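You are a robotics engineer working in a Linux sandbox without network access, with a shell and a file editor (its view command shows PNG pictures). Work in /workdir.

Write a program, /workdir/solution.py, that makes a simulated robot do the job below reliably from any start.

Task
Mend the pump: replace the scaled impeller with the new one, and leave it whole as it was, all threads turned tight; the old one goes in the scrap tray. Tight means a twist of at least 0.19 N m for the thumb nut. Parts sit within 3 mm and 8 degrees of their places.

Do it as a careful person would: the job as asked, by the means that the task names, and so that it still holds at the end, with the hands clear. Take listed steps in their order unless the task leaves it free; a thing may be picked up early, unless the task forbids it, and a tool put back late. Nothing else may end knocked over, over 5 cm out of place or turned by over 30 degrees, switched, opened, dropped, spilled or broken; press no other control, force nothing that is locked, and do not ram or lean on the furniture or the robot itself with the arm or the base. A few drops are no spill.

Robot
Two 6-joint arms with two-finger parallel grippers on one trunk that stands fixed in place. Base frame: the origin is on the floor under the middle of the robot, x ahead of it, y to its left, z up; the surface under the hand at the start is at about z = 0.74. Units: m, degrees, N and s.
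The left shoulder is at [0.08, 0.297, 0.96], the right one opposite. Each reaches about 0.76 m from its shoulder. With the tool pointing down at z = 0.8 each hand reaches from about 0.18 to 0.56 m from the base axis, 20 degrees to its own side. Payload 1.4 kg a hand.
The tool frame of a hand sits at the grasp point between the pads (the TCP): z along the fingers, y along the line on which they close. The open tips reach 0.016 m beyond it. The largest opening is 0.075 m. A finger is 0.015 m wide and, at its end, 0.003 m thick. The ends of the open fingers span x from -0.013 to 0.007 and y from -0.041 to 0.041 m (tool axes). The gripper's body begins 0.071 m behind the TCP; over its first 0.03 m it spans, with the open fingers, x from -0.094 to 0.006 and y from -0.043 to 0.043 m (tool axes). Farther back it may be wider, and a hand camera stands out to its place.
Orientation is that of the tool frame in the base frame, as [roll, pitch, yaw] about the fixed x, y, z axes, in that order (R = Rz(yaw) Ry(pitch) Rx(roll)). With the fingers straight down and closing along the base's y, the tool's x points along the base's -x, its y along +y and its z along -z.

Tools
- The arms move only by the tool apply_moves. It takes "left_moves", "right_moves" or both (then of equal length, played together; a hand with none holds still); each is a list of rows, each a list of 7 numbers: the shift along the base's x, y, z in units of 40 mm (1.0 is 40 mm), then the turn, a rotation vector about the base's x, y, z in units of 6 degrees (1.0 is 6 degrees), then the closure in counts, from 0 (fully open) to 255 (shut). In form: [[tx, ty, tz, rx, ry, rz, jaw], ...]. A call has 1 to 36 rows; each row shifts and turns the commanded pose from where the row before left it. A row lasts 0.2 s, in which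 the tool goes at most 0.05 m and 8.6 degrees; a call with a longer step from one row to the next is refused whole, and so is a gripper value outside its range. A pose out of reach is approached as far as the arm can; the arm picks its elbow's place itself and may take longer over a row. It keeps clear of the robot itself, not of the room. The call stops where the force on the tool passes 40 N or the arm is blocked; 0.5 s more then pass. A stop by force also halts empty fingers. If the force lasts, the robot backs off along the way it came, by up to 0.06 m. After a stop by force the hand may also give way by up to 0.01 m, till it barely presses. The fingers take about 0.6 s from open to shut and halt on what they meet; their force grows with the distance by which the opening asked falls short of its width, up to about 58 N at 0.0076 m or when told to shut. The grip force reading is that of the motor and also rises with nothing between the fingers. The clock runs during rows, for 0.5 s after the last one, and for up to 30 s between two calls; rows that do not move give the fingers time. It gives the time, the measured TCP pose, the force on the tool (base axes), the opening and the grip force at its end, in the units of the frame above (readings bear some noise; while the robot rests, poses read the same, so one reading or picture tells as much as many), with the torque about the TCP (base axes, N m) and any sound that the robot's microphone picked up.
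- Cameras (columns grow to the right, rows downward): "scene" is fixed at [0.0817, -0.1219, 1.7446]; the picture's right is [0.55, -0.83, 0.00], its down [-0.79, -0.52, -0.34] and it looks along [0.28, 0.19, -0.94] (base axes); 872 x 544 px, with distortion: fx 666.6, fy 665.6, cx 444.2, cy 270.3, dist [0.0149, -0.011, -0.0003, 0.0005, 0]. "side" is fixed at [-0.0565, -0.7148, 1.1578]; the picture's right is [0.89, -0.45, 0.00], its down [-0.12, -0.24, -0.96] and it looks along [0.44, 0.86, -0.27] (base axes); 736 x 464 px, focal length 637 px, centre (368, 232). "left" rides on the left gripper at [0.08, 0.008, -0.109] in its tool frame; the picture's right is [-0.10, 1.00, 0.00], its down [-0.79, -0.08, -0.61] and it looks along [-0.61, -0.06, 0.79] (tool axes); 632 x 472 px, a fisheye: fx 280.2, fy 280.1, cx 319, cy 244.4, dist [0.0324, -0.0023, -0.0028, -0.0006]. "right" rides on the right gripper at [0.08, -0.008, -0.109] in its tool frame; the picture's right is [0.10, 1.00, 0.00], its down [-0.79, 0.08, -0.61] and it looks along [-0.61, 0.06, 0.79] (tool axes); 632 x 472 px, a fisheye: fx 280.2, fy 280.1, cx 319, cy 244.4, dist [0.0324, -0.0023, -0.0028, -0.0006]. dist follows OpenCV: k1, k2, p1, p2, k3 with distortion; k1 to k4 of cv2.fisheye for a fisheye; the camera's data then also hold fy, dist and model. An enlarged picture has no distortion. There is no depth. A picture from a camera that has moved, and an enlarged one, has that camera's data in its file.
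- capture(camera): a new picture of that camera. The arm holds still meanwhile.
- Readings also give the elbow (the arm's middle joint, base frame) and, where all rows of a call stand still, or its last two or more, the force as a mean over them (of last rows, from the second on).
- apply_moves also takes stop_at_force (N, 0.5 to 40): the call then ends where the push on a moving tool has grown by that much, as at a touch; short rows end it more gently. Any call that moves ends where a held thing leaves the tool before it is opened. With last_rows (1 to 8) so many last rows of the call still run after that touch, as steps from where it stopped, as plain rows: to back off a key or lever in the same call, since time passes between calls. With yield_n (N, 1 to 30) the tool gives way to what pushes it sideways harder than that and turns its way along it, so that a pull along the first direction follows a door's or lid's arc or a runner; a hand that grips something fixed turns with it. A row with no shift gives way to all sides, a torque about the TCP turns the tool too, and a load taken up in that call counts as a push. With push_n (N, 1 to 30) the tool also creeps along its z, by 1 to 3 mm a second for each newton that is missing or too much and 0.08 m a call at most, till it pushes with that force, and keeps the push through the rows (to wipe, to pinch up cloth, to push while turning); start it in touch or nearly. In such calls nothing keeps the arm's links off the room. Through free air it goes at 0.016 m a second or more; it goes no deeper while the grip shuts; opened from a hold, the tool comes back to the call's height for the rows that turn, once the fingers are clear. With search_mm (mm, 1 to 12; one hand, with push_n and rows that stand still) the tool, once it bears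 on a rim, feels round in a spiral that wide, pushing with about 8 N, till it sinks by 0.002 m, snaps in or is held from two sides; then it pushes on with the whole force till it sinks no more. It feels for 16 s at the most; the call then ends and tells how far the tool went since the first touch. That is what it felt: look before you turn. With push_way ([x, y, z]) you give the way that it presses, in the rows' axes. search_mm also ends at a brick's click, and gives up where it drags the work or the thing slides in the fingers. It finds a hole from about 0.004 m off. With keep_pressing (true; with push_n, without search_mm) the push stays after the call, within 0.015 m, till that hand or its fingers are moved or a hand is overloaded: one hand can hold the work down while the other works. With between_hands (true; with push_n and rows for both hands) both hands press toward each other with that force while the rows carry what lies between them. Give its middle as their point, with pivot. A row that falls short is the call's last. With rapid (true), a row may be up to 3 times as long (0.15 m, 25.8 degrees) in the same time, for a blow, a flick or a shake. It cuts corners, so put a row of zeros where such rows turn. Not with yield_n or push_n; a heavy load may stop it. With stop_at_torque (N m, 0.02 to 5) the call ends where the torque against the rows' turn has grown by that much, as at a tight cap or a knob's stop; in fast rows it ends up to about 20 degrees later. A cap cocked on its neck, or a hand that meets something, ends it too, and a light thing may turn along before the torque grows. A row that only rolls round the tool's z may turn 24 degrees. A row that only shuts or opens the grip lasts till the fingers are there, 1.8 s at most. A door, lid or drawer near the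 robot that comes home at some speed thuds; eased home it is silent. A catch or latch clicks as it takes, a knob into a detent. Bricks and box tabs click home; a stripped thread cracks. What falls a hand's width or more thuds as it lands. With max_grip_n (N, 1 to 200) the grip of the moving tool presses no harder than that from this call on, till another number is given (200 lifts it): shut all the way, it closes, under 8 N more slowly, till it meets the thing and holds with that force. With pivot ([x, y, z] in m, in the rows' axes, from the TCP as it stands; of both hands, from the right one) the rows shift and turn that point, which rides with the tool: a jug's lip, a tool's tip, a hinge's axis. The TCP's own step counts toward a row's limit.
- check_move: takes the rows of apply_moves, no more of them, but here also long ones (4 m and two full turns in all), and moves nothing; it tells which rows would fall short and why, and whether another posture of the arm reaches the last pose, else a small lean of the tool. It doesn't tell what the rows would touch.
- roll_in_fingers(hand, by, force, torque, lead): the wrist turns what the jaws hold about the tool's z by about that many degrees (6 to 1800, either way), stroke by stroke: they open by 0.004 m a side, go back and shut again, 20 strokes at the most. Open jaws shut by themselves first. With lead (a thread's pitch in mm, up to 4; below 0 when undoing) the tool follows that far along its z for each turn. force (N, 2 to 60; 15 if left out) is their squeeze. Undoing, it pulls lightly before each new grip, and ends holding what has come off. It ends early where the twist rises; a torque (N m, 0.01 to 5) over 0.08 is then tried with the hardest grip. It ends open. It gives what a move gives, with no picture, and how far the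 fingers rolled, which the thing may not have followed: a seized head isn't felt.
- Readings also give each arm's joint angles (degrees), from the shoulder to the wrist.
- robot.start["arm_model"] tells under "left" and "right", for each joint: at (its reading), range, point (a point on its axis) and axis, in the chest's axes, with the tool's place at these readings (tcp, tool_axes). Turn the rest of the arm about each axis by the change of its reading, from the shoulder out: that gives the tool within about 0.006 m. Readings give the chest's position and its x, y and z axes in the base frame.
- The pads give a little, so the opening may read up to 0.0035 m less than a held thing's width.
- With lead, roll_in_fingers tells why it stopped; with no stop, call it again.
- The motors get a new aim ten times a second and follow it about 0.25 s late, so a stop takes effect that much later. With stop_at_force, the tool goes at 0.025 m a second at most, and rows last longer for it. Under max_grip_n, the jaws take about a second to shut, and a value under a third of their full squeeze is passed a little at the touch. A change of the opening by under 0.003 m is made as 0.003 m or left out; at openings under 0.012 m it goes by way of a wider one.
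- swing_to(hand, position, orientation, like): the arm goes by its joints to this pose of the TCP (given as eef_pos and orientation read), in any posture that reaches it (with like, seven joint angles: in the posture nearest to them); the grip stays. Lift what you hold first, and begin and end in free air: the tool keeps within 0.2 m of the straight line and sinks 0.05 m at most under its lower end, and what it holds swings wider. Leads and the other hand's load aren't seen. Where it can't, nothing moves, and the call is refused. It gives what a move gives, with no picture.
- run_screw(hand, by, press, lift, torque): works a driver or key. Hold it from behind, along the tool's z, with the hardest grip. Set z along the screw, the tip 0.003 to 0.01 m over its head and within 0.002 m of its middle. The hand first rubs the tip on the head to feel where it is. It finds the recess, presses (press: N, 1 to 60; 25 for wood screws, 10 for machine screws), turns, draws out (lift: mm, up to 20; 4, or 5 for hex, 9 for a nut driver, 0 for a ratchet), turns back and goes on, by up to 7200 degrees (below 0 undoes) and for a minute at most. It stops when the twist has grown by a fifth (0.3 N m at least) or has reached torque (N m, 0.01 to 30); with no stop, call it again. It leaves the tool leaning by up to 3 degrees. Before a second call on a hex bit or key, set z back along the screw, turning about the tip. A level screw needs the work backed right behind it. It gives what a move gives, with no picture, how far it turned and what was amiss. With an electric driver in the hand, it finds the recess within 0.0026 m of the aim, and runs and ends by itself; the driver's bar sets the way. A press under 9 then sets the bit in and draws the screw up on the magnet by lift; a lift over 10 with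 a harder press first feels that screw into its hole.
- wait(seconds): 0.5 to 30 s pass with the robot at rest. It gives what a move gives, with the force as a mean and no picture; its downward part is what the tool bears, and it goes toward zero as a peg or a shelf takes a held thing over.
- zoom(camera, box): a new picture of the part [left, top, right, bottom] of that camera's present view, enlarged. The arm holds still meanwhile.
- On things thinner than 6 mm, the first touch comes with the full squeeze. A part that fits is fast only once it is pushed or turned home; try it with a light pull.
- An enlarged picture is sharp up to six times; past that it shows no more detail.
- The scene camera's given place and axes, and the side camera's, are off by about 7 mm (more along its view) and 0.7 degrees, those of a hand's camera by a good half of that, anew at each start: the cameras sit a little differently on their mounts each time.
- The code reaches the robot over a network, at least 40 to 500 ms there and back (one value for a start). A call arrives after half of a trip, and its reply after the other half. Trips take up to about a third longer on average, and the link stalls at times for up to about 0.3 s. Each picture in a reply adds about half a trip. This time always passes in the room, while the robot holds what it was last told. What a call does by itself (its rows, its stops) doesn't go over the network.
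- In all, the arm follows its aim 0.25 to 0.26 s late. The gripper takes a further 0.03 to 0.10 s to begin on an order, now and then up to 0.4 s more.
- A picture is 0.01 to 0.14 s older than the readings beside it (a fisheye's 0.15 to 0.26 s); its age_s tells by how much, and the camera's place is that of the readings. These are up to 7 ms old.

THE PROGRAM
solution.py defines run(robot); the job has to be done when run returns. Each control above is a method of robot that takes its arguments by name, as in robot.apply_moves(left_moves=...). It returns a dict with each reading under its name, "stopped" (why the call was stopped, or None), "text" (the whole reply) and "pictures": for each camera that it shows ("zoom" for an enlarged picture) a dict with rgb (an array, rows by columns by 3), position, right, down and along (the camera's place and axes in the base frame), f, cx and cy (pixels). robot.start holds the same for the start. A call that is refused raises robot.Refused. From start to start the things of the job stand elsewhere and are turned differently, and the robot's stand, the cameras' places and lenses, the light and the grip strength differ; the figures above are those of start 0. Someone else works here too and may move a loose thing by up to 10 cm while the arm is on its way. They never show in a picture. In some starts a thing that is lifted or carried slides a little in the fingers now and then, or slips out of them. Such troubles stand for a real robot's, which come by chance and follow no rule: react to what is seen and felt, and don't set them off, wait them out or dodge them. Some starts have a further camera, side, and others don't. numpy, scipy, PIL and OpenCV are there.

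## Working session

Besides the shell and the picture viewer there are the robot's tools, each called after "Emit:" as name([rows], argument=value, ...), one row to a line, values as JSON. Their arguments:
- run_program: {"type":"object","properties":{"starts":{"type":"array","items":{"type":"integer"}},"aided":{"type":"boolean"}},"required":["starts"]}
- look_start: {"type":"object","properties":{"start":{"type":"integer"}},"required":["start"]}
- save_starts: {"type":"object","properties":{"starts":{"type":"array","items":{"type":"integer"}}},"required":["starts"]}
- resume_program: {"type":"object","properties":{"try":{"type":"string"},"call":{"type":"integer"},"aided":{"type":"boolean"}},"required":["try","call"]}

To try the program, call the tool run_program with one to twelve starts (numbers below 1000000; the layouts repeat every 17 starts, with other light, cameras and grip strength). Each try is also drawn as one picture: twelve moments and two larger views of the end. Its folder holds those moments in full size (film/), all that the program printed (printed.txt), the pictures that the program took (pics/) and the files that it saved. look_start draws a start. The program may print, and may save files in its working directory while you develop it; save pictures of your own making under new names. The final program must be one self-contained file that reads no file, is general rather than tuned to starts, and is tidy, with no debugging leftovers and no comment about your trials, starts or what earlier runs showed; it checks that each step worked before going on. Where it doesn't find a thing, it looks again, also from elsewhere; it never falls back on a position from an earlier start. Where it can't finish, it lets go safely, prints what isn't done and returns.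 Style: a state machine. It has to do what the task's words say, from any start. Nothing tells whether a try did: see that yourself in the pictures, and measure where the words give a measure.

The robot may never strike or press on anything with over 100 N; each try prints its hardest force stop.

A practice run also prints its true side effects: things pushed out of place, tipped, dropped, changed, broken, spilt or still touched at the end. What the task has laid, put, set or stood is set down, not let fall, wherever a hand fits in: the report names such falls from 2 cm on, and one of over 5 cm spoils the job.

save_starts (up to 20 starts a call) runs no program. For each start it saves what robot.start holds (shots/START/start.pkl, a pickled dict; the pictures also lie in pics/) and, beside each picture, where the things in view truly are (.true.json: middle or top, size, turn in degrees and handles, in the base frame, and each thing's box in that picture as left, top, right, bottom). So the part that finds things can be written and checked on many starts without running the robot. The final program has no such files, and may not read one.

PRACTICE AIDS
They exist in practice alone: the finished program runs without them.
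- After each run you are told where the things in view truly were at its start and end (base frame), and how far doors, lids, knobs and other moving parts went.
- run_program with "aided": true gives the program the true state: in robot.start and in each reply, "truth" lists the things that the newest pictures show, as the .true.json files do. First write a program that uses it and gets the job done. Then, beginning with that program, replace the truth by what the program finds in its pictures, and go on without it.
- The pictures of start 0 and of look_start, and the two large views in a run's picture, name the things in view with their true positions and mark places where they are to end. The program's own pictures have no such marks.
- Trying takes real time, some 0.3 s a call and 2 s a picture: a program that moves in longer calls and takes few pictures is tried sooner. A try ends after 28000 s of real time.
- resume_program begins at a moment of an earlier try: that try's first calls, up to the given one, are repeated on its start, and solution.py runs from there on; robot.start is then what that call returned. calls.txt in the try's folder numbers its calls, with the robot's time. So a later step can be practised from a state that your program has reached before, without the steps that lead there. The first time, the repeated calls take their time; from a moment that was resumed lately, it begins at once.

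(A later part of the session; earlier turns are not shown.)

```bash
cd /workdir; cat src/c_vision.py src/d_finding.py
```

```text
# ---------------------------------------------------------------- pictures

# Mean and spread of each colour, as the logarithms of brightness, red / green and
# green / blue, counted from the bench top's.
COLOURS = {
    "wood": ((0.0, -0.01, 0.01), (0.50, 0.06, 0.09)),
    "brown": ((-0.55, 0.05, 0.08), (0.30, 0.06, 0.09)),
    "black": ((-1.2, -0.18, -0.27), (0.40, 0.10, 0.12)),
    "white": ((0.15, -0.17, -0.23), (0.45, 0.06, 0.08)),
    "brass": ((-0.35, 0.08, 0.60), (0.55, 0.14, 0.24)),
    "red": ((-0.65, 0.85, -0.25), (0.50, 0.35, 0.20)),
}


def tints(rgb):
    logs = np.log(cv2.GaussianBlur(rgb.astype(np.float32), (0, 0), 0.8) + 6)
    return np.stack([logs.mean(axis=-1), logs[..., 0] - logs[..., 1], logs[..., 1] - logs[..., 2]], -1)


def camera_pose(picture):
    axes = np.array([picture["right"], picture["down"], picture["along"]]).T
    return pose(picture["position"], Rotation.from_matrix(axes).as_matrix())


def sample(image, pixels):
    """Bilinear values of an image at an array of (column, row) pairs."""
    flat = (pixels.reshape(-1, 2) - 0.5).astype(np.float32)
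    lookup = np.resize(flat, (len(flat) // 1024 + 1, 1024, 2))
    values = cv2.remap(image, lookup, None, cv2.INTER_LINEAR, borderMode=cv2.BORDER_REPLICATE)
    return values.reshape(-1, *image.shape[2:])[:len(flat)].reshape(pixels.shape[:-1] + image.shape[2:])


class View:
    """A picture, the pose of its camera, and the colour that the bench has in that camera."""

    def __init__(self, picture, frame, bench=None):
        self.picture, self.frame, self.bench = picture, frame, bench
        self.size = np.array(picture["rgb"].shape[1::-1])
        self.smooth = cv2.GaussianBlur(picture["rgb"].astype(np.float32), (0, 0), 0.8)
        self.shares = None

    @property
    def eye(self):
        return self.frame[:3, 3]

    def project(self, points):
        picture = self.picture
        x, y, z = np.moveaxis((np.asarray(points) - self.eye) @ self.frame[:3, :3], -1, 0)
        if picture.get("model") == "fisheye":
            off_axis = np.hypot(x, y) + 1e-12
            angle = np.arctan2(off_axis, z)
            scale = angle * np.polyval([*picture["dist"][::-1], 1], angle ** 2) / off_axis
            x, y = x * scale, y * scale
        else:
            x, y = x / np.maximum(z, MM), y / np.maximum(z, MM)
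            if picture.get("model") == "radial":
                k1, k2, p1, p2, k3 = picture["dist"]
                square = np.minimum(x * x + y * y, 2)
                scale = np.polyval([k3, k2, k1, 1], square)
                x, y = (x * scale + 2 * p1 * x * y + p2 * (square + 2 * x * x),
                        y * scale + 2 * p2 * x * y + p1 * (square + 2 * y * y))
        return np.stack([picture["cx"] + picture["f"] * x,
                         picture["cy"] + picture.get("fy", picture["f"]) * y], -1)

    def contains(self, pixels, border=4):
        return ((pixels > border) & (pixels < self.size - border)).all(axis=-1)

    def pixels_per_metre(self, point):
        along = unit(point - self.eye)
        across = unit(np.cross(along, self.frame[:3, 1]))
        return norm(self.project(point + MM * across) - self.project(point)) / MM

    def share(self, colour):
        """For each pixel, how likely it is to show that colour."""
        if self.shares is None:
            tint = tints(self.picture["rgb"]) - self.bench
            odds = {name: np.exp(-0.5 * (((tint - mean) / spread) ** 2).sum(axis=-1))
                    for name, (mean, spread) in COLOURS.items()}
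            total = sum(odds.values()) + 0.01
            self.shares = {name: (odd / total).astype(np.float32) for name, odd in odds.items()}
        return self.shares[colour]

    def bench_colour(self, points):
        """The commonest warm colour among these points on the bench."""
        pixels = self.project(points)
        tint = sample(tints(self.picture["rgb"]), pixels[self.contains(pixels)])
        return np.median(tint[tint[:, 1] + tint[:, 2] > 0.3], axis=0)

    def box_round(self, centre, radius):
        along = unit(centre - self.eye)
        across = unit(np.cross(along, self.frame[:3, 1]))
        pixels = self.project(centre + radius * around(12) @ np.array([across, np.cross(along, across)]))
        low = np.clip(pixels.min(axis=0), 0, self.size - 40)
        return [int(v) for v in (*low, *np.clip(pixels.max(axis=0), low + 40, self.size))]


# ---------------------------------------------------------------- fitting a model to pictures

class Edges:
    """Points of an outline, and the steps in colour that a picture has across each of them."""

    def __init__(self, view, points, directions, trust, reach, sides=()):
        self.view, self.points, self.trust = view, points, trust
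        self.pixels = view.project(points)
        along = unit(view.project(points + 0.1 * MM * directions) - self.pixels)
        self.across = along[:, ::-1] * (-1, 1)
        steps = np.arange(-int(reach) - 2, int(reach) + 3.0)
        line = self.pixels[:, None] + steps[:, None] * self.across[:, None]
        profile = sum(sample(view.smooth, line + k * along[:, None]) for k in (-1.5, 0, 1.5)) / 3
        slope = norm(profile[:, 2:] - profile[:, :-2]) / 2
        before, peak, after = slope[:, :-2], slope[:, 1:-1], slope[:, 2:]
        self.offsets = steps[2:-2] + np.clip(
            (before - after) / 2 / np.minimum(before - 2 * peak + after, -1e-6), -0.5, 0.5)
        self.strength = np.where((peak > before) & (peak >= after) & (peak > 1.2), np.minimum(peak, 25), 0)
        for sign, colours in zip((1, -1), sides):
            for colour in COLOURS.keys() & set(colours):
                chosen = colours == colour
                beside = line[chosen, 2:-2] + 3 * sign * self.across[chosen, None]
                self.strength[chosen] *= 0.3 + 0.7 * sample(view.share(colour), beside)

    def match(self, points, tolerance):
        """Distance in pixels from each moved point to its edge, and the weight that it gets."""
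        moved = ((self.view.project(points) - self.pixels) * self.across).sum(axis=1)
        misses = self.offsets - moved[:, None]
        best = (np.sqrt(self.strength) * np.exp(-0.5 * (misses / tolerance) ** 2)).argmax(axis=1)
        rows = np.arange(len(points))
        miss, strength = misses[rows, best], self.strength[rows, best]
        return miss, np.minimum(strength / 6, 1) / (1 + (miss / tolerance / 0.6) ** 2) ** 2

    def contrast(self, points):
        """How strong the picture's edges are within half a millimetre of the moved points: 0 to 1."""
        if not len(points):
            return 0.0
        moved = ((self.view.project(points) - self.pixels) * self.across).sum(axis=1)
        tolerance = max(0.5 * MM * self.view.pixels_per_metre(points.mean(axis=0)), 1)
        near = np.exp(-0.5 * ((self.offsets - moved[:, None]) / tolerance) ** 2)
        return (self.strength / 25 * near).max(axis=1) @ self.trust / self.trust.sum()

    def slopes(self, points, pivot):
        """Pixels across the edge for each part of a small motion about the pivot."""
        pixels = self.view.project(points)
        shift = np.array([((self.view.project(points + 1e-5 * axis) - pixels) * self.across).sum(axis=1)
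                          for axis in (X, Y, Z)]).T / 1e-5
        return np.hstack([shift, np.cross(points - pivot, shift)])


def model_edges(view, solids, frame, others, reach):
    """The edges of a model that this view can see."""
    eye, scene = view.eye, [(solids, frame), *others]
    outlines = [(solid, *solid.outline(apply(inverse(frame), eye))) for solid in solids if solid.trust]
    points = apply(frame, np.vstack([outline[1] for outline in outlines]))
    directions = np.vstack([outline[2] for outline in outlines]) @ frame[:3, :3].T
    trust = np.concatenate([np.full(len(outline[1]), outline[0].trust) for outline in outlines])
    distance, rays = norm(points - eye), unit(points - eye)
    aside = unit(np.cross(rays, directions)) * (
        2.0 / view.pixels_per_metre(points.mean(axis=0)) / norm(points.mean(axis=0) - eye))
    depth, colour = cast(scene, eye, unit(np.vstack([rays + aside, rays - aside, rays + aside / 20, rays - aside / 20])))
    depth, colour = depth.reshape(4, -1) - distance, colour.reshape(4, -1)
    cover = cast(others, eye, unit(np.vstack([rays + 2.5 * aside, rays - 2.5 * aside])))[0].reshape(2, -1)
    seen = ((depth[2:].max(axis=0) > -0.5 * MM) & (depth[:2].min(axis=0) > -12 * MM)
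            & (cover.min(axis=0) > distance - 3 * MM) & view.contains(view.project(points)))
    trust = trust * np.where(colour[0] != colour[1], 1, np.where(depth[:2].max(axis=0) > 3 * MM, 0.5, 0.25))
    return Edges(view, points[seen], directions[seen], trust[seen], reach, colour[:2, seen])


def about(pivot, step):
    """A motion that turns about the pivot and shifts."""
    return nudged(pose(pivot), step) @ pose(-pivot)


class Fit:
    """A model's pose and that pose's information.

    score is the share of the model's edges that the pictures show; merit also counts their contrast.
    """

    def __init__(self, frame, score=0.0, merit=0.0, information=None, points=0.0):
        self.frame, self.score, self.merit = frame, score, merit
        self.information, self.points = information, points


MERIT = attrgetter("merit")


def fit_edges(views, edges_at, guess, spread, pivot, frame, ranges):
    """Moves a model until its edges lie on those of the pictures, holding it near the guess.

    edges_at(view, frame, reach) gives the model's edges; ranges are search widths in mm.
    """
    prior = np.diag(1 / np.square(spread)) if np.ndim(spread) == 1 else np.linalg.inv(spread)
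    handle = inverse(guess) @ pose(pivot)
    for width in ranges:
        reaches = [max(width * MM * view.pixels_per_metre(frame[:3, 3] + 0.01 * Z), 2 + 1.5 * width)
                   for view in views]
        found = [edges_at(view, frame, reach) for view, reach in zip(views, reaches)]
        motion = np.eye(4)
        for _ in range(5):
            centre = (motion @ frame @ handle)[:3, 3]
            information, pull = np.zeros((6, 6)), np.zeros(6)
            agreeing = total = 0.0
            for edges, reach in zip(found, reaches):
                points = apply(motion, edges.points)
                miss, weight = edges.match(points, 0.4 * reach)
                slopes = edges.slopes(points, centre)
                weighted = slopes.T * weight * edges.trust / (0.4 * reach) ** 2
                information, pull = information + weighted @ slopes, pull + weighted @ miss
                agreeing += edges.trust @ ((np.abs(miss) < 0.45 * reach) & (weight > 0.06))
                total += edges.trust.sum()
            astray = difference(motion @ frame @ handle, pose(pivot))
            motion = about(centre, np.linalg.solve(information + prior, pull - prior @ astray)) @ motion
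        frame = motion @ frame
    score = agreeing / max(total, 1e-6)
    return Fit(frame, score, score + found[0].contrast(apply(motion, found[0].points)), information, total)


def colour_spots(view, solids, frame, others, across):
    """Visible points on a model and just round it, their colours, and +1 on it or -1 beside it."""
    corners = apply(frame, np.vstack([solid.corners for solid in solids]))
    centre = (corners.min(axis=0) + corners.max(axis=0)) / 2
    along = unit(centre - view.eye)
    right = unit(np.cross(along, view.frame[:3, 1]))
    axes = np.array([right, np.cross(along, right)])
    flat = (corners - view.eye) @ axes.T / ((corners - view.eye) @ along)[:, None]
    border = 0.15 * np.ptp(flat, axis=0).mean()
    mesh = np.meshgrid(*np.linspace(flat.min(axis=0) - border, flat.max(axis=0) + border, across).T)
    rays = unit(along + np.stack(mesh, -1).reshape(-1, 2) @ axes)
    depth, colour = cast([(solids, frame)], view.eye, rays)
    cover, backdrop = cast(others, view.eye, rays)
    on = np.isfinite(depth)
    names = [name for name in colour[on] if name in COLOURS and name != "wood"]
    main = max(sorted(set(names)), key=names.count) if names else "wood"
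    near = cv2.dilate(on.reshape(across, across).astype(np.uint8), np.ones((5, 5), np.uint8)).ravel() > 0
    depth = np.where(on, depth, norm(centre - view.eye))
    keep = near & (cover > depth) & np.where(on, np.isin(colour, list(COLOURS)), backdrop != main)
    weight = np.where(on, np.where(colour == "wood", 0.2, 1.0), -0.5)
    return (view.eye + rays * depth[:, None])[keep], np.where(on, colour, main)[keep], weight[keep]


def edge_maps(view, tolerance):
    """For eight directions, how clearly an edge runs across it within so many pixels of each pixel."""
    dx, dy = (cv2.Sobel(view.smooth, cv2.CV_32F, k, 1 - k) / 8 for k in (1, 0))
    disc = cv2.getStructuringElement(cv2.MORPH_ELLIPSE, (2 * int(tolerance) + 1,) * 2)
    slopes = [norm(dx * np.float32(np.cos(angle)) + dy * np.float32(np.sin(angle)))
              for angle in np.arange(8) * np.pi / 8]
    maps = [cv2.dilate(np.clip((slopes[k] - 2 * slopes[k - 4] - 1) / 4, 0, 1), disc) for k in range(8)]
    return [cv2.GaussianBlur(maps[k] - 0.5 * maps[k - 4], (0, 0), 0.5 + tolerance / 2) for k in range(8)]


class Template:
    """What a model in one pose looks like, for trying it quickly in many poses near that one."""

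    def __init__(self, view, maps, solids, frame, others, across):
        self.view, self.maps = view, maps
        self.spots, self.colours, self.weight = colour_spots(view, solids, frame, others, across)
        edges = model_edges(view, solids, frame, others, 1)
        chosen = slice(None, None, len(edges.points) // (6 * across) + 1)
        self.points, self.trust = edges.points[chosen], edges.trust[chosen]
        self.directions = np.round(np.arctan2(*edges.across[chosen].T[::-1]) / (np.pi / 8)).astype(int) % 8

    def merit(self, move):
        """How well the picture's colours and edges suit it; move turns points into one row of points per pose."""
        view, pixels = self.view, self.view.project(move(self.spots))
        share = np.zeros(pixels.shape[:2])
        for colour in set(self.colours):
            share[:, self.colours == colour] = sample(view.share(colour), pixels[:, self.colours == colour])
        inside = view.contains(pixels, 1)
        seen = np.maximum(inside @ np.abs(self.weight), 0.6 * np.abs(self.weight).sum() + 1e-6)
        merit = ((2 * share - 1) * inside) @ self.weight / seen
        for k in set(self.directions):
            pixels = view.project(move(self.points[self.directions == k]))
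            merit += ((sample(self.maps[k], pixels) * view.contains(pixels))
                      @ self.trust[self.directions == k] / self.trust.sum())
        return merit


def fit_roughly(view, solids, guess, spread, pivot, others):
    """A rough pose, from a shrinking random search for the one that best suits colours and edges."""
    maps = edge_maps(view, 0.8 * MM * view.pixels_per_metre(guess[:3, 3]))
    template = Template(view, maps, solids, guess, others, 20 + len(solids) // 2)
    random = np.random.default_rng(0)
    covariance = np.diag(np.square(spread)) if np.ndim(spread) == 1 else spread
    prior, mean = np.linalg.inv(covariance), np.zeros(6)
    for count in [800] + [150] * 8:
        steps = random.multivariate_normal(mean, covariance, count)
        turns = Rotation.from_rotvec(steps[:, 3:]).as_matrix().transpose(0, 2, 1)
        merit = template.merit(lambda points: (points - pivot) @ turns + pivot + steps[:, None, :3])
        best = steps[np.argsort(merit - 0.003 * ((steps @ prior) * steps).sum(axis=1))[-15:]]
        covariance = 0.3 * covariance + 0.7 * (best - mean).T @ (best - mean) / len(best)
        mean = best.mean(axis=0)
    return about(pivot, mean) @ guess


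def locate(view, solids, guess, spread, others=(), pivot=None, riders=(), close=False):
    """The pose of a model near a guess. others may hide it, and so may riders, which move with it.

    Unless the guess is known to be close, a rough search gives a second start for the fit.
    """
    def hiding(frame):
        return [*others, *((body, frame @ inverse(guess) @ place) for body, place in riders)]

    def fit_from(start, *ranges):
        return fit_edges([view], lambda _, frame, reach: model_edges(view, solids, frame, hiding(frame), reach),
                         guess, spread, pivot, start, ranges)

    pivot = guess[:3, 3] if pivot is None else pivot
    if close:
        return fit_from(guess, 1.2, 0.7)
    fit = fit_from(guess, 3.0, 2.0, 1.2, 0.7)
    if fit.score < 0.88:
        rough = fit_roughly(view, solids, guess, spread, pivot, hiding(guess))
        fit = max(fit, fit_from(rough, 2.0, 1.2, 0.7, 0.7), key=MERIT)
    return fit


def locate_fingers(views, widths):
    """The pose of the tool in views that are given in its own supposed frame."""
    def edges_at(view, frame, reach):
        points, directions = finger_outline(widths[views.index(view)], view.eye)
        points = apply(frame, points)
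        seen = view.contains(view.project(points))
        return Edges(view, points[seen], directions[seen] @ frame[:3, :3].T, np.ones(seen.sum()), reach)

    random = np.random.default_rng(0)
    mean, covariance = np.zeros(3), np.eye(3) * (5 * MM) ** 2
    for count in [600] + [150] * 5:
        shifts, contrast = random.multivariate_normal(mean, covariance, count), 0
        for view in views:
            edges = edges_at(view, np.eye(4), 1)
            pixels = view.project(edges.points + shifts[:, None])
            contrast += np.abs(sample(view.share("black"), pixels + 4 * edges.across)
                               - sample(view.share("black"), pixels - 4 * edges.across)).sum(axis=1)
        best = shifts[np.argsort(contrast)[-12:]]
        covariance = 0.2 * covariance + 0.8 * (best - mean).T @ (best - mean) / len(best)
        mean = best.mean(axis=0)
    return fit_edges(views, edges_at, np.eye(4), [5 * MM] * 3 + [0.3 * DEG] * 3, views[0].eye,
                     pose(mean), (2.0, 1.0, 0.5))


# ---------------------------------------------------------------- finding things

def resting_poses(solids, balance, period):
    """The ways in which a part can lie on a level surface, the upright one first."""
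    corners = np.vstack([solid.corners for solid in solids])
    planes = ConvexHull(corners).equations
    poses, downs = [np.eye(4)], [-Z]
    for plane in planes[np.argsort(-(planes[:, :3] @ balance + planes[:, 3]))]:
        down = plane[:3]
        foot = balance - down * (down @ balance + plane[3])
        bearing = wrap(np.arctan2(down[1], down[0]), max(period, 1e-6))
        alike = np.r_[np.hypot(*down[:2]) * np.array([np.cos(bearing), np.sin(bearing)]), down[2]]
        if (planes[:, :3] @ foot + planes[:, 3]).max() < 0.05 * MM and norm(alike - downs).min() > 0.3:
            axis = np.cross(down, -Z)
            axes = turn(np.arccos(-down[2]) * (unit(axis) if norm(axis) > 1e-6 else X))
            poses.append(pose(-axes @ foot, axes))
            downs.append(alike)
    return poses


def search(view, solids, poses, places, step, others=(), count=1):
    """Tries a model in each pose on each place. Gives the best guesses, the very best first.

    With a count over one, each pose gives that many guesses, on places well apart.
    """
    places = places[view.contains(view.project(places))]
    if not len(places):
        return []
    centre = np.median(places, axis=0)
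    maps = edge_maps(view, 0.6 * step * view.pixels_per_metre(centre))
    found = []
    for rest in poses:
        frame, shifts = shifted(rest, centre), places - centre
        template = Template(view, maps, solids, frame, others, 12 + len(solids) // 3)
        merit = np.concatenate([template.merit(lambda points: points + some[:, None])
                                for some in np.array_split(shifts, len(shifts) // 2000 + 1)])
        for _ in range(count):
            best = merit.argmax()
            found.append((merit[best], shifted(frame, shifts[best])))
            merit[norm(shifts - shifts[best]) < 25 * MM] = -np.inf
    return [frame for merit, frame in sorted(found, key=lambda guess: -guess[0]) if np.isfinite(merit)]


def apart(frames, distance):
    """The frames without those that lie near an earlier one."""
    kept = []
    for frame in frames:
        if all(norm(frame[:3, 3] - other[:3, 3]) > distance for other in kept):
            kept.append(frame)
    return kept


def turns_of(rest, period, step):
    return [upright((0, 0, 0), yaw) @ rest
            for yaw in np.linspace(0, period, max(1, round(period / step)), endpoint=False)]


def best_turn(view, solids, frame, others, period):
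    """The frame, turned about its own axis to where its edges suit the picture best."""
    def contrast(candidate):
        edges = model_edges(view, solids, candidate, others, 6)
        return edges.contrast(edges.points)

    yaws = np.arange(-period / 2, period / 2, 3 * DEG)
    return max((frame @ upright((0, 0, 0), yaw) for yaw in yaws), key=contrast)
```

```bash
cd /workdir; cat src/e_arm.py
```

```text
# ---------------------------------------------------------------- the arms

JOINTS = [0, 1, 3, 4, 5, 6]
FINGERS_DOWN = np.diag([-1.0, 1.0, -1.0])
LINK_MASSES = np.array([1.4, 1.0, 0.45, 0.4, 0.7])
FRICTION = np.array([0.40, 0.70, 0.35, 0.25, 0.50, 0.50]) * DEG    # how far a joint trails its order
STIFFNESS = np.array([80.0, 80.0, 80.0, 10.0, 10.0, 10.0])         # N m per radian
PLAY = 0.15 * DEG                                                  # backlash of the first joint
STRAIGHT_ELBOW = 14 * DEG
BENT_ARM = np.array([45, 75, 55, 90]) * DEG

# What the readings get wrong: the base's pose, the joints' zeros, their sag per N m,
# the tool's pose, and the true size of the first joint's backlash.
ERROR_MEAN = np.r_[np.zeros(12), np.array([0, 0.02, 0.05, 0.25, 0.35, 0]) * DEG, np.zeros(7)]
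ERROR_SPREAD = np.r_[
    np.array([15, 15, 4]) * MM, np.array([0.5, 0.5, 1.0]) * DEG,
    np.array([0.6, 0.8, 0.8, 3.0, 1.5, 3.0]) * DEG,
    np.array([0.01, 0.03, 0.08, 0.15, 0.2, 0.01]) * DEG,
    np.full(3, 0.5 * MM), np.full(3, 0.25 * DEG), 0.05 * DEG]
ERROR_LEFT_OVER = np.r_[np.full(3, 0.4 * MM), np.full(3, 0.1 * DEG)]


def hand_pose(tip, yaw, pitch):
    """The tool's pose with its fingertips at tip, leaning back by pitch and facing along yaw."""
    axes = turn(Z * yaw) @ turn(-Y * pitch) @ FINGERS_DOWN
    return pose(tip - axes @ TIP, axes)


def tip_of(tool):
    return tool[..., :3, :3] @ TIP + tool[..., :3, 3]


def facing(tool):
    return np.arctan2(-tool[..., 0, 1], tool[..., 1, 1])


def pitch_of(tool):
    return np.arctan2(-tool[..., 2, 0], -tool[..., 2, 2])


def between(start, end, step=25 * MM, angle=6.5 * DEG):
    """Evenly spaced tool poses that take the fingertips straight from start to end."""
    change = difference(end @ pose(TIP), start @ pose(TIP))
    count = int(max(1, np.ceil(norm(change[:3]) / step), np.ceil(norm(change[3:]) / angle)))
    return [nudged(start @ pose(TIP), change * k / count) @ pose(-TIP) for k in range(1, count + 1)]


def read_pose(reply, hand):
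    axes = Rotation.from_euler("xyz", reply[f"{hand}_orientation"], degrees=True).as_matrix()
    return pose(reply[f"{hand}_eef_pos"], axes)


def solve(forward, target, angles):
    """Joint angles near the given ones for which forward gives the target, or None."""
    for _ in range(30):
        tool, jacobian = forward(angles)
        miss = difference(target, tool)
        if np.abs(miss).max() < 2e-5:
            return angles
        step = np.linalg.solve(jacobian.T @ jacobian + 1e-6 * np.eye(6), jacobian.T @ miss)
        angles = angles + step * min(1, 0.4 / np.abs(step).max())
    return None


class Chain:
    """An arm's geometry as the robot states it, in the base frame."""

    def __init__(self, start, hand):
        model = start["arm_model"][hand]
        chest = pose(start["chest position"], np.transpose(start["chest axes"]))
        self.zero = np.radians(model["at"])[JOINTS]
        self.limits = np.radians(model["range"])[JOINTS]
        self.limits[2, 0] = STRAIGHT_ELBOW
        self.points = apply(chest, model["point"])[JOINTS]
        self.axes = unit(np.array(model["axis"])[JOINTS]) @ chest[:3, :3].T
        self.tool = chest @ pose(model["tcp"], Rotation.from_matrix(np.transpose(model["tool_axes"])).as_matrix())

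    def joints(self, angles):
        """The tool's pose, and a point on each joint's axis and that axis."""
        axes, origin = np.eye(3), np.zeros(3)
        points, directions = np.empty((6, 3)), np.empty((6, 3))
        for k in range(6):
            points[k], directions[k] = axes @ self.points[k] + origin, axes @ self.axes[k]
            axes = axes @ turn(self.axes[k] * (angles[k] - self.zero[k]))
            origin = points[k] - axes @ self.points[k]
        return pose(origin, axes) @ self.tool, points, directions

    def forward(self, angles):
        tool, points, directions = self.joints(angles)
        return tool, np.vstack([np.cross(directions, tool[:3, 3] - points).T, directions.T])

    def weight_torques(self, angles):
        tool, points, directions = self.joints(angles)
        centres = np.array([points[1:3].mean(axis=0), points[2:4].mean(axis=0), points[3], points[4],
                            apply(tool, (-0.045, 0, -0.11))])
        carried = np.triu(np.ones((6, 5)), -1) * LINK_MASSES
        levers = carried @ centres - carried.sum(axis=1)[:, None] * points
        return (directions * np.cross(levers, -9.81 * Z)).sum(axis=1)

    def room(self, angles):
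        """How far the nearest joint is from its end."""
        return min((angles - self.limits[:, 0]).min(), (self.limits[:, 1] - angles).min())


class Calibration:
    """Where the tool truly is in the pump's frame, learnt from the hand camera's sightings."""

    def __init__(self, chain):
        self.chain, self.base = chain, np.eye(4)
        self.errors, self.covariance = ERROR_MEAN.copy(), np.diag(ERROR_SPREAD ** 2)
        self.sightings = []
        self.latest = None

    def model(self, angles, slack=0.0):
        """The tool's pose, its Jacobian, and its slopes with respect to the errors."""
        errors, torques = self.errors, self.chain.weight_torques(angles)
        true = angles + errors[6:12] + errors[12:18] * torques + np.eye(6)[0] * errors[24] * slack
        tool, jacobian = self.chain.forward(true)
        base = nudged(np.eye(4), errors[:6]) @ self.base
        tool = base @ tool @ nudged(np.eye(4), errors[18:24])
        jacobian = np.kron(np.eye(2), base[:3, :3]) @ jacobian
        by_base = np.eye(6)
        by_base[:3, 3:] = np.cross(np.eye(3), tool[:3, 3]).T
        slopes = np.hstack([by_base, jacobian, jacobian * torques,
                            np.kron(np.eye(2), tool[:3, :3]), jacobian[:, :1] * slack])
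        return tool, jacobian, slopes

    def forward(self, angles, slack=0.0):
        """The model, corrected near the latest sighting by what that one left unexplained."""
        tool, jacobian, _ = self.model(angles, slack)
        if self.latest is not None:
            seen_at, left_over = self.latest
            tool = nudged(tool, left_over * np.exp(-0.5 * (norm(angles - seen_at) / (15 * DEG)) ** 2))
        return tool, jacobian

    def doubt(self, angles):
        """The covariance of the tool's pose, and the tool's motion when the first link takes up its backlash."""
        _, jacobian, slopes = self.model(angles)
        play = jacobian[:, 0] * PLAY
        return slopes @ self.covariance @ slopes.T + np.diag((2 * ERROR_LEFT_OVER) ** 2) + np.outer(play, play), play

    def learn(self, angles, slack, tool, information):
        play = self.doubt(angles)[1] / 2
        noise = np.linalg.inv(information + np.eye(6)) + np.diag(ERROR_LEFT_OVER ** 2) + np.outer(play, play)
        fresh = [s for s in self.sightings if norm(s[0] - angles) > 2 * DEG]
        self.sightings = fresh[-39:] + [(angles, slack, tool, np.linalg.inv(noise))]
        for _ in range(3):
            normal = np.diag(1 / ERROR_SPREAD ** 2)
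            pull = normal @ (ERROR_MEAN - self.errors)
            for seen_at, seen_slack, seen, weight in self.sightings:
                expected, _, slopes = self.model(seen_at, seen_slack)
                miss = difference(seen, expected)
                weight = weight / (1 + miss @ weight @ miss / 60) if len(self.sightings) > 3 else weight
                normal, pull = normal + slopes.T @ weight @ slopes, pull + slopes.T @ weight @ miss
            self.errors = self.errors + np.linalg.solve(normal, pull)
        self.covariance = np.linalg.inv(normal)
        trusted = np.linalg.solve(information + np.diag(1 / (2 * ERROR_LEFT_OVER) ** 2), information)
        self.latest = angles, trusted @ difference(tool, self.model(angles, slack)[0])


class Trouble(Exception):
    """A step did not go as planned."""


class Arm:
    """Moves one arm in the pump's frame, allowing for its friction and its false readings."""

    def __init__(self, robot, name):
        start = robot.start
        self.robot, self.name = robot, name
        self.chain = Chain(start, name)
        self.calibration = Calibration(self.chain)
        self.link = np.radians(start[f"{name}_joint angles"][0])
        self.read(start)
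        self.rest()
        self.bias, self.jaw, self.moving = np.zeros(6), 0.0, False

    def read(self, reply):
        """Takes the joint angles from a reply, made finer by the pose that it gives."""
        self.reply, self.width = reply, reply[f"{self.name}_width"]
        coarse = np.radians(reply[f"{self.name}_joint angles"])[JOINTS]
        tool, jacobian = self.chain.forward(coarse)
        weighted = jacobian.T / np.repeat([0.06 * MM, 0.04 * DEG], 3) ** 2
        self.motors = coarse + np.linalg.solve(weighted @ jacobian + np.eye(6) / (0.04 * DEG) ** 2,
                                               weighted @ difference(read_pose(reply, self.name), tool))
        self.put_link(self.link)

    def put_link(self, angle):
        """Notes where the first link stands within its joint's backlash."""
        self.link = np.clip(angle, self.motors[0] - PLAY, self.motors[0] + PLAY)
        self.slack = (self.link - self.motors[0]) / PLAY
        self.angles = np.r_[self.link, self.motors[1:]]

    def rest(self):
        """Notes that the robot's order is the pose that it reads, as it is after a stop."""
        self.order = read_pose(self.reply, self.name)
        self.ordered, self.aim, self.way = self.motors.copy(), self.angles.copy(), np.zeros(6)

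    @property
    def tool(self):
        return self.calibration.forward(self.angles, self.slack)[0]

    @property
    def twist(self):
        return self.reply[f"{self.name}_wrist_torque"][2]

    @property
    def shoulder(self):
        return apply(self.calibration.base, self.chain.points[0])

    def bearing(self, point):
        """The direction from the shoulder to a point."""
        return np.arctan2(*(point - self.shoulder).T[1::-1])

    def reach(self, tool, near=None):
        """Joint angles for a tool pose, or None if it is out of reach."""
        if near is None:
            bearing = self.bearing(tip_of(tool))
            near = np.r_[heading(self.calibration.base) - bearing, BENT_ARM, wrap(facing(tool) - bearing)]
        angles = solve(self.calibration.forward, tool, near)
        return angles if angles is not None and self.chain.room(angles) > 2 * DEG else None

    def route(self, tools, start=None):
        angles, path = self.aim if start is None else start, []
        for tool in tools:
            angles = self.reach(tool, angles)
            if angles is None:
                raise Trouble("a pose is out of reach")
            path.append(angles)
        return path

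    def crossing(self, start, end):
        """A path between two postures on which the fingertips go straight."""
        first, last = (tip_of(self.calibration.forward(angles)[0]) for angles in (start, end))
        count = int(max(norm(last - first) / (40 * MM), np.abs(end - start).max() / (8 * DEG))) + 1
        path = []
        for share in np.arange(1, count + 1) / count:
            angles = start + share * (end - start)
            tool = self.calibration.forward(angles)[0]
            straight = self.reach(shifted(tool, first + share * (last - first) - tip_of(tool)), angles)
            path.append(angles if straight is None else straight)
        return path

    def send(self, orders, jaws=None, **options):
        """Plays joint orders as rows of tool steps. Only a stop that was asked for is no trouble."""
        rows = []
        for angles, jaw in zip(orders, jaws or [self.jaw] * len(orders)):
            end = self.chain.forward(angles)[0]
            step = difference(end, self.order)
            size = max(norm(step[:3]) / 0.048, norm(step[3:]) / (8.4 * DEG))
            count = int(size / (3 if options.get("rapid") else 1)) + 1
            rows += [[*map(float, step / count / np.repeat([0.04, 6 * DEG], 3)), float(jaw)]] * count
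            self.order, self.ordered, self.jaw, self.moving = end, angles, jaw, True
        for first in range(0, len(rows), 36):
            self.read(self.robot.apply_moves(**{f"{self.name}_moves": rows[first:first + 36]}, **options))
            if "out of reach" in self.reply["text"]:
                self.rest()
                raise Trouble("the arm fell short of a pose")
            if self.reply["stopped"]:
                self.rest()
                if "stop_at_torque" in options:
                    return
                raise Trouble(self.reply["stopped"])

    def settle(self):
        """Lets the arm come to rest, since a picture is a little older than the readings beside it."""
        if self.moving:
            self.read(self.robot.wait(seconds=0.5))
            self.moving = False

    def orders_for(self, path):
        """Orders that lead each joint along the path, ahead of it by its friction."""
        orders = []
        for angles in path:
            moves = np.abs(angles - self.aim) > 0.04 * DEG
            self.way = np.where(moves, np.sign(angles - self.aim), self.way)
            self.aim = np.where(moves, angles, self.aim)
            self.link = self.aim[0] if moves[0] else self.link
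            orders.append(self.aim + self.bias + self.way * FRICTION)
        return orders

    def follow(self, path, free=True):
        """Passes through postures. In free air, what is left over teaches the joints' bias."""
        start = self.angles
        self.send(self.orders_for(path))
        if free:
            miss = np.clip(self.aim - self.angles, -2 * DEG, 2 * DEG)
            self.bias = self.bias + 0.5 * (np.abs(self.angles - start) > 1 * DEG) * miss

    def move(self, tool, free=True, step=25 * MM):
        self.follow(self.route(between(self.tool, tool, step)), free)

    def lead_for(self, force, guided=0.0):
        """How far the joints' orders must lead for the fingertips to bear upward with this force.

        guided is the share of the soft arm's sideways swerve that is left to a shaft or stud to hold back.
        """
        tool, jacobian = self.calibration.forward(self.aim)
        slopes = jacobian[:3] + np.cross(jacobian[3:].T, tip_of(tool) - tool[:3, 3]).T
        straight = np.linalg.solve(slopes / STIFFNESS @ slopes.T, Z)
        return slopes.T @ (guided * straight / straight[2] + (1 - guided) * Z) * force / STIFFNESS

    def align(self, point, place, yaw, lever=0.0, within=0.3 * MM):
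        """Turns the wrist until lowering the shoulder joint will bring a point of the tool to its place.

        The tool's yaw counts as an error at the given lever. Gives the shoulder joint's share.
        """
        for _ in range(7):
            tool, jacobian = self.calibration.forward(self.angles, self.slack)
            now = apply(tool, point)
            slopes = np.vstack([jacobian[:3] + np.cross(jacobian[3:].T, now - tool[:3, 3]).T, jacobian[5]])
            yaw_miss = wrap(yaw - facing(tool))
            used = [1, 3, 4, 5] if abs(yaw_miss) * lever > 1.5 * within else [1, 3, 4]
            left = np.zeros(6)
            left[used] = np.linalg.solve(slopes[:len(used), used], np.r_[place - now, yaw_miss][:len(used)])
            misses = np.abs(left) * np.r_[0, 0, 0, norm(slopes[:3, 3:5].T), lever]
            moves, way = misses > within, np.sign(left)
            if norm(misses) < 1.3 * within or not moves.any() or now[2] < place[2] - 2 * MM:
                break
            step = left + way * np.where(way == self.way, 0, 1.3 * FRICTION)
            self.way, self.aim = np.where(moves, way, self.way), np.where(moves, self.angles + left, self.aim)
            self.send([self.ordered + moves * step])
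        return left[1]

    def set_jaw(self, width, **options):
        self.send([self.ordered], [jaw_for(width)], **options)


def jaw_for(width):
    return float(np.clip(255 * (1 - width / WIDEST), 0, 255))
```

```bash
cd /workdir; cat src/f_world.py
```

```text
# ---------------------------------------------------------------- what is known of the bench

BENCH_HEIGHT = 0.74
FITS, SURE = 0.7, 0.82      # the share of a model's edges that a picture must show
NUT_ON_THREAD = 122.2 * MM  # the highest that a nut sits on its stud
THREAD_PITCH = 1.0 * MM


class Grip:
    """A place on a part's axis where the fingers take it, given in millimetres."""

    def __init__(self, height, width, depth, opening, turn_by=0.0, penalty=0.0):
        self.height, self.width, self.depth, self.opening = np.array([height, width, depth, opening]) * MM
        self.turn_by, self.penalty = turn_by, penalty

    def tool(self, frame, yaw, pitch):
        return hand_pose(apply(frame, Z * self.height), yaw, pitch) @ pose(Z * self.depth)

    def has_room(self, part, tool):
        """Whether the fingers, open and nearly shut, are clear of the part."""
        fingers = np.vstack([finger_points(self.opening), finger_points(self.width + 3 * MM)])
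        return gaps([(part.solids, part.frame)], apply(tool, fingers)).min() > 0.6 * MM

    def tools(self, frame, floor):
        """The tool poses that take a part which lies so. The fingers close level and across its axis."""
        if abs(frame[2, 2]) > np.cos(10 * DEG):
            yaws = heading(frame) + self.turn_by + np.arange(0, 360, 90 if self.turn_by else 15) * DEG
        else:
            yaws = np.arctan2(frame[1, 2], frame[0, 2]) + np.array([0, np.pi])
        fingers, tools = finger_points(self.opening), []
        for pitch in (np.arange(5, 46, 5) if lean(frame) < 10 * DEG else np.arange(-40, 56, 5)) * DEG:
            lift = max(0, floor + 1.5 * MM - apply(self.tool(frame, 0, pitch), fingers)[:, 2].min())
            tools += [shifted(self.tool(frame, yaw, pitch), Z * lift) for yaw in yaws if lift < 5.5 * MM]
        return tools


class Shape:
    """A kind of part. It looks the same after a turn by period; a round one has period 0.

    releases tells, by degrees of tilt, what it costs to let go of the part on a level surface:
    little where it falls upright, more where it comes to rest a quarter turn or two from that.
    """

    def __init__(self, solids, period, balance=0.0, grips=(), releases=None, fits=FITS):
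        self.solids, self.period, self.grips, self.releases, self.fits = solids, period, grips, releases, fits
        self.corners = np.vstack([solid.corners for solid in solids])
        self.radius, self.height = norm(self.corners[:, :2]).max(), self.corners[:, 2].max()
        self.balance = Z * balance * MM
        self.rests = resting_poses(solids, self.balance, period)[:13] if grips else [np.eye(4)]

    def turns(self, rest, tolerance):
        """A resting pose in so many yaws that the outline is never off by more than tolerance."""
        return turns_of(rest, self.period if abs(rest[2, 2]) > 0.99 else 2 * np.pi, 2 * tolerance / self.radius)

    def bottom(self, frame):
        return apply(frame, self.corners)[:, 2].min()

    def touchdowns(self, hold):
        """The frames in which a part that is held so can be set on the origin, and their costs."""
        level = turn(Z * np.arctan2(hold[1, 0], hold[1, 1]))
        tilts = 5 * (np.round(pitch_of(pose(axes=level) @ inverse(hold)) / (5 * DEG)) - np.arange(-8, 11))
        frames = [pose(axes=turn(Y * tilt * DEG) @ level) for tilt in tilts]
        frames = [shifted(frame, -np.r_[apply(frame, self.balance)[:2], self.bottom(frame)]) for frame in frames]
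        return np.array(frames), np.interp(np.abs(wrap(tilts, 360)), *zip(*self.releases.items()))


NUT = Shape(nut(), 0, 9.3, [Grip(10.3, 25.9, 4.8, 38)],
            {0: 0, 10: 4, 15: 10, 25: 70, 70: 70, 80: 28, 90: 25, 100: 28, 110: 70, 160: 70, 180: 55})
HOUSING = Shape(housing(), 2 * np.pi, 25,
                [Grip(50, 30, 9, 44), Grip(55, 30, 7, 40, penalty=3), Grip(16, 59.1, 6, 73, penalty=5)],
                {0: 0, 15: 5, 30: 10, 45: 22, 60: 70, 80: 27, 90: 25, 100: 28, 120: 70, 180: 55})
IMPELLER_GRIPS = [Grip(20, 17, 3.5, 30, 45 * DEG), Grip(2, 43.1, 5, 57, penalty=3)]
IMPELLER_RELEASES = {0: 0, 10: 3, 45: 6, 55: 12, 65: 70, 90: 33, 127: 27, 145: 40, 180: 55}
OLD_IMPELLER = Shape(impeller("brown"), 90 * DEG, 8, IMPELLER_GRIPS, IMPELLER_RELEASES)
NEW_IMPELLER = Shape(impeller("white"), 90 * DEG, 8, IMPELLER_GRIPS, IMPELLER_RELEASES)


class Goals:
    """Frames to which a part may be brought, with a penalty for each. A loose part may also be tilted there."""

    def __init__(self, frames, penalties=0.0, loose=False):
        self.frames, self.loose = np.reshape(frames, (-1, 4, 4)), loose
        self.penalties = np.broadcast_to(penalties, len(self.frames))

    def held_so(self, shape, hold):
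        if not self.loose:
            too_flat = np.abs(pitch_of(self.frames @ inverse(hold)) - 22 * DEG) > 27 * DEG
            return self.frames, np.where(too_flat, np.inf, self.penalties)
        frames, costs = shape.touchdowns(hold)
        return (self.frames[:, None] @ frames).reshape(-1, 4, 4), np.add.outer(self.penalties, costs).ravel()


class Part:
    """A thing that can move. Its frame is None while its whereabouts are not known.

    It meets its stud or shaft with its underside at the height entry, and is at home on seat.
    """

    def __init__(self, name, shape, seat=None, entry=0.0, parking=(0, 0), fitted=False):
        self.name, self.shape, self.solids = name, shape, shape.solids
        self.seat = None if seat is None else pose(np.multiply(seat, MM))
        self.entry, self.parking = entry * MM, np.r_[parking, 0] * MM
        self.frame = self.seat if fitted else None
        self.last_seen = self.frame
        self.holder = None

    @property
    def middle(self):
        return apply(self.frame, Z * self.shape.height / 2)

    @property
    def floor(self):
        return self.shape.bottom(self.frame)

    def is_on(self, frame):
        """Whether the part would be on its stud or shaft if it lay so."""
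        offset = difference(frame, self.seat)
        return (norm(offset[:2]) < 7 * MM and -5 * MM < offset[2] and frame[2, 3] < self.entry - 1.6 * MM
                and lean(frame) < 10 * DEG and (not self.shape.period or abs(self.yaw_miss(frame)) < 10 * DEG))

    def yaw_miss(self, frame):
        return wrap(heading(frame), self.shape.period)

    @property
    def mounted(self):
        return self.frame is not None and self.seat is not None and not self.holder and self.is_on(self.frame)

    @property
    def seated(self):
        return self.mounted and self.frame[2, 3] < self.seat[2, 3] + 1.5 * MM


class BenchMap:
    """Where the bench is bare, and how high the things on it that are not known may be."""

    STEP, HALF = 5 * MM, np.array([0.40, 0.60])

    def __init__(self, view, bodies):
        places = grid((0, 0, 0), self.HALF, self.STEP)
        self.corner = places[0]
        size = tuple(self.cells(places[-1]) + 1)
        pixels = view.project(places)
        wood = (sample(view.share("wood") + view.share("brown"), pixels) > 0.5).reshape(size)
        known = np.isfinite(cast(bodies, view.eye, unit(places - view.eye))[0]).reshape(size)
        bare = wood & ~known & view.contains(pixels).reshape(size)
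        known = cv2.dilate(known.astype(np.uint8), np.ones((5, 5), np.uint8)) > 0
        strange = cv2.morphologyEx((~wood & ~known).astype(np.uint8), cv2.MORPH_CLOSE, np.ones((7, 7), np.uint8))
        self.room = cv2.distanceTransform(bare.astype(np.uint8), cv2.DIST_L2, 5) * self.STEP
        self.height = np.minimum(cv2.distanceTransform(strange, cv2.DIST_L2, 5) * self.STEP * 2.5, 0.3)

    def cells(self, points):
        return np.round((points - self.corner)[..., :2] / self.STEP).astype(int)

    def look_up(self, layer, points):
        return layer[tuple(np.clip(self.cells(points), 0, np.array(layer.shape) - 1).T)]

    def block(self, points):
        """Notes that these points are not bare."""
        places = grid((0, 0, 0), self.HALF, self.STEP)
        self.room = np.minimum(self.room, cKDTree(points).query(places)[0].reshape(self.room.shape))


class World:
    """The pump's parts, the tray and the bench, in the pump's frame."""

    def __init__(self):
        self.nuts = [Part("thumb nut", NUT, (0, STUD_Y * side, DECK + POST), STUD_TOP, (-120, 115 * side), True)
                     for side in (1, -1)]
        self.housing = Part("housing", HOUSING, (0, 0, DECK), STUD_TOP, (-180, 0), True)
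        self.old = Part("scaled impeller", OLD_IMPELLER, (0, 0, SEAT), SHAFT_TOP, (-130, 50), True)
        self.new = Part("new impeller", NEW_IMPELLER, (0, 0, SEAT), SHAFT_TOP, (-130, -50))
        self.tray = Part("scrap tray", Shape(TRAY, 90 * DEG, fits=0.55))
        self.parts = [self.tray, self.housing, *self.nuts, self.old, self.new]
        self.bench = self.base = None

    def bodies(self, without=()):
        return [(STAND, np.eye(4)), (ROBOT_STAND, self.base)] + self.loose_bodies(without)

    def loose_bodies(self, without=()):
        return [(part.solids, part.frame) for part in self.parts
                if part.frame is not None and not part.holder and part not in without]

    def landmark(self):
        """The solids that stand fast, and the bodies that may hide them."""
        if self.housing.seated:
            return COVERED_STAND, self.loose_bodies([self.housing])
        return STAND, self.loose_bodies()

    def surface(self, places, part):
        """The places, raised onto the highest thing that stands there."""
        above = 100 * Z
        rays = unit(places * (1, 1, 0) - above)
        depth = cast([(STAND[:3], np.eye(4))] + self.loose_bodies([part]), above, rays)[0]
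        return np.c_[places[:, :2], np.maximum(above[2] + depth * rays[:, 2], 0)]

    def hides_another(self, part, points, eye):
        """Whether a part at each of these points would cover a small part, for which it might be mistaken."""
        small = [*self.nuts, self.old, self.new]
        others = self.loose_bodies([part, self.tray, self.housing] if part in small else self.parts)
        return np.isfinite(cast(others, eye, unit(points - eye))[0])

    def spots(self, part, count=14):
        """Bare places on the bench that are far enough from everything, the handiest first."""
        places = grid(part.parking, (0.15, 0.30), 15 * MM)
        room = self.bench.look_up(self.bench.room, places) - part.shape.radius
        distance = np.minimum(*(gaps(self.bodies([part]), places + Z * z) for z in (2 * MM, 20 * MM)))
        crowding = np.maximum(0, 20 * MM - room) + np.maximum(0, 50 * MM + part.shape.radius - distance)
        cost = norm(places - part.parking) + 8 * crowding
        order = [k for k in np.argsort(cost) if room[k] > 5 * MM and distance[k] > part.shape.radius + 15 * MM]
        return [frame[:3, 3] for frame in apart([pose(places[k]) for k in order[:400]], 40 * MM)[:count]]

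    @property
    def scrapped(self):
        if self.old.frame is None or self.tray.frame is None or self.old.holder:
            return False
        inside = apply(inverse(self.tray.frame), self.old.middle)
        return np.abs(inside[:2]).max() < 36 * MM and inside[2] < 30 * MM


def identify(view, part, centre, radius, world, hidden_by=(), rests=None):
    """The best fit of a part that lies about centre, in any of its first so many resting poses."""
    others = world.bodies([part]) + list(hidden_by)
    step = max(2 * MM, radius / 16)
    places = world.surface(grid(centre, radius, step), part)
    tilt = 4 * DEG if part.shape.grips else 0.5 * DEG
    spread = np.r_[4 * MM, 4 * MM, 2 * MM, tilt, tilt, 10 * DEG]
    best = Fit(None)
    if part.seat is not None and norm((centre - part.seat[:3, 3])[:2]) < radius + 10 * MM:
        best = max((refine(view, part, guess, spread / 3, others) for guess in heights_on_seat(part)), key=MERIT)
    for rank, rest in enumerate(part.shape.rests[:rests]):
        if best.score > (SURE if rank >= 4 else 0.92):
            break
        poses = part.shape.turns(rest, step + 0.08 * part.shape.radius)
        guesses = search(view, part.solids, poses, places - rest[:3, 3] * (1, 1, 0), step, others)[:3]
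        fits = [refine(view, part, guess, spread, others) for guess in guesses]
        best = max([best] + [fit for fit in fits if not world.hides_another(
            part, apply(fit.frame, [part.shape.balance]), view.eye)[0]], key=MERIT)
    return best


def heights_on_seat(part):
    return [shifted(part.seat, Z * rise) for rise in np.arange(0, part.entry - part.seat[2, 3], 3 * MM)[:5]]


def refine(view, part, guess, spread, others):
    """Fits a part near a guess. A fit that rests on few edges counts for less."""
    pivot = apply(guess, Z * part.shape.height / 2)
    fit = locate(view, part.solids, guess, spread, others, pivot)
    if part.shape.period == 90 * DEG and fit.score > 0.35:
        turned = best_turn(view, part.solids, fit.frame, others, part.shape.period)
        fit = max(fit, locate(view, part.solids, turned, spread, others, pivot, close=True), key=MERIT)
    in_full = model_edges(view, part.solids, fit.frame, (), 1).trust.sum()
    share = min(1, fit.points / max(0.45 * in_full, 15))
    fit.score, fit.merit = fit.score * share, fit.merit * share
    return fit
```

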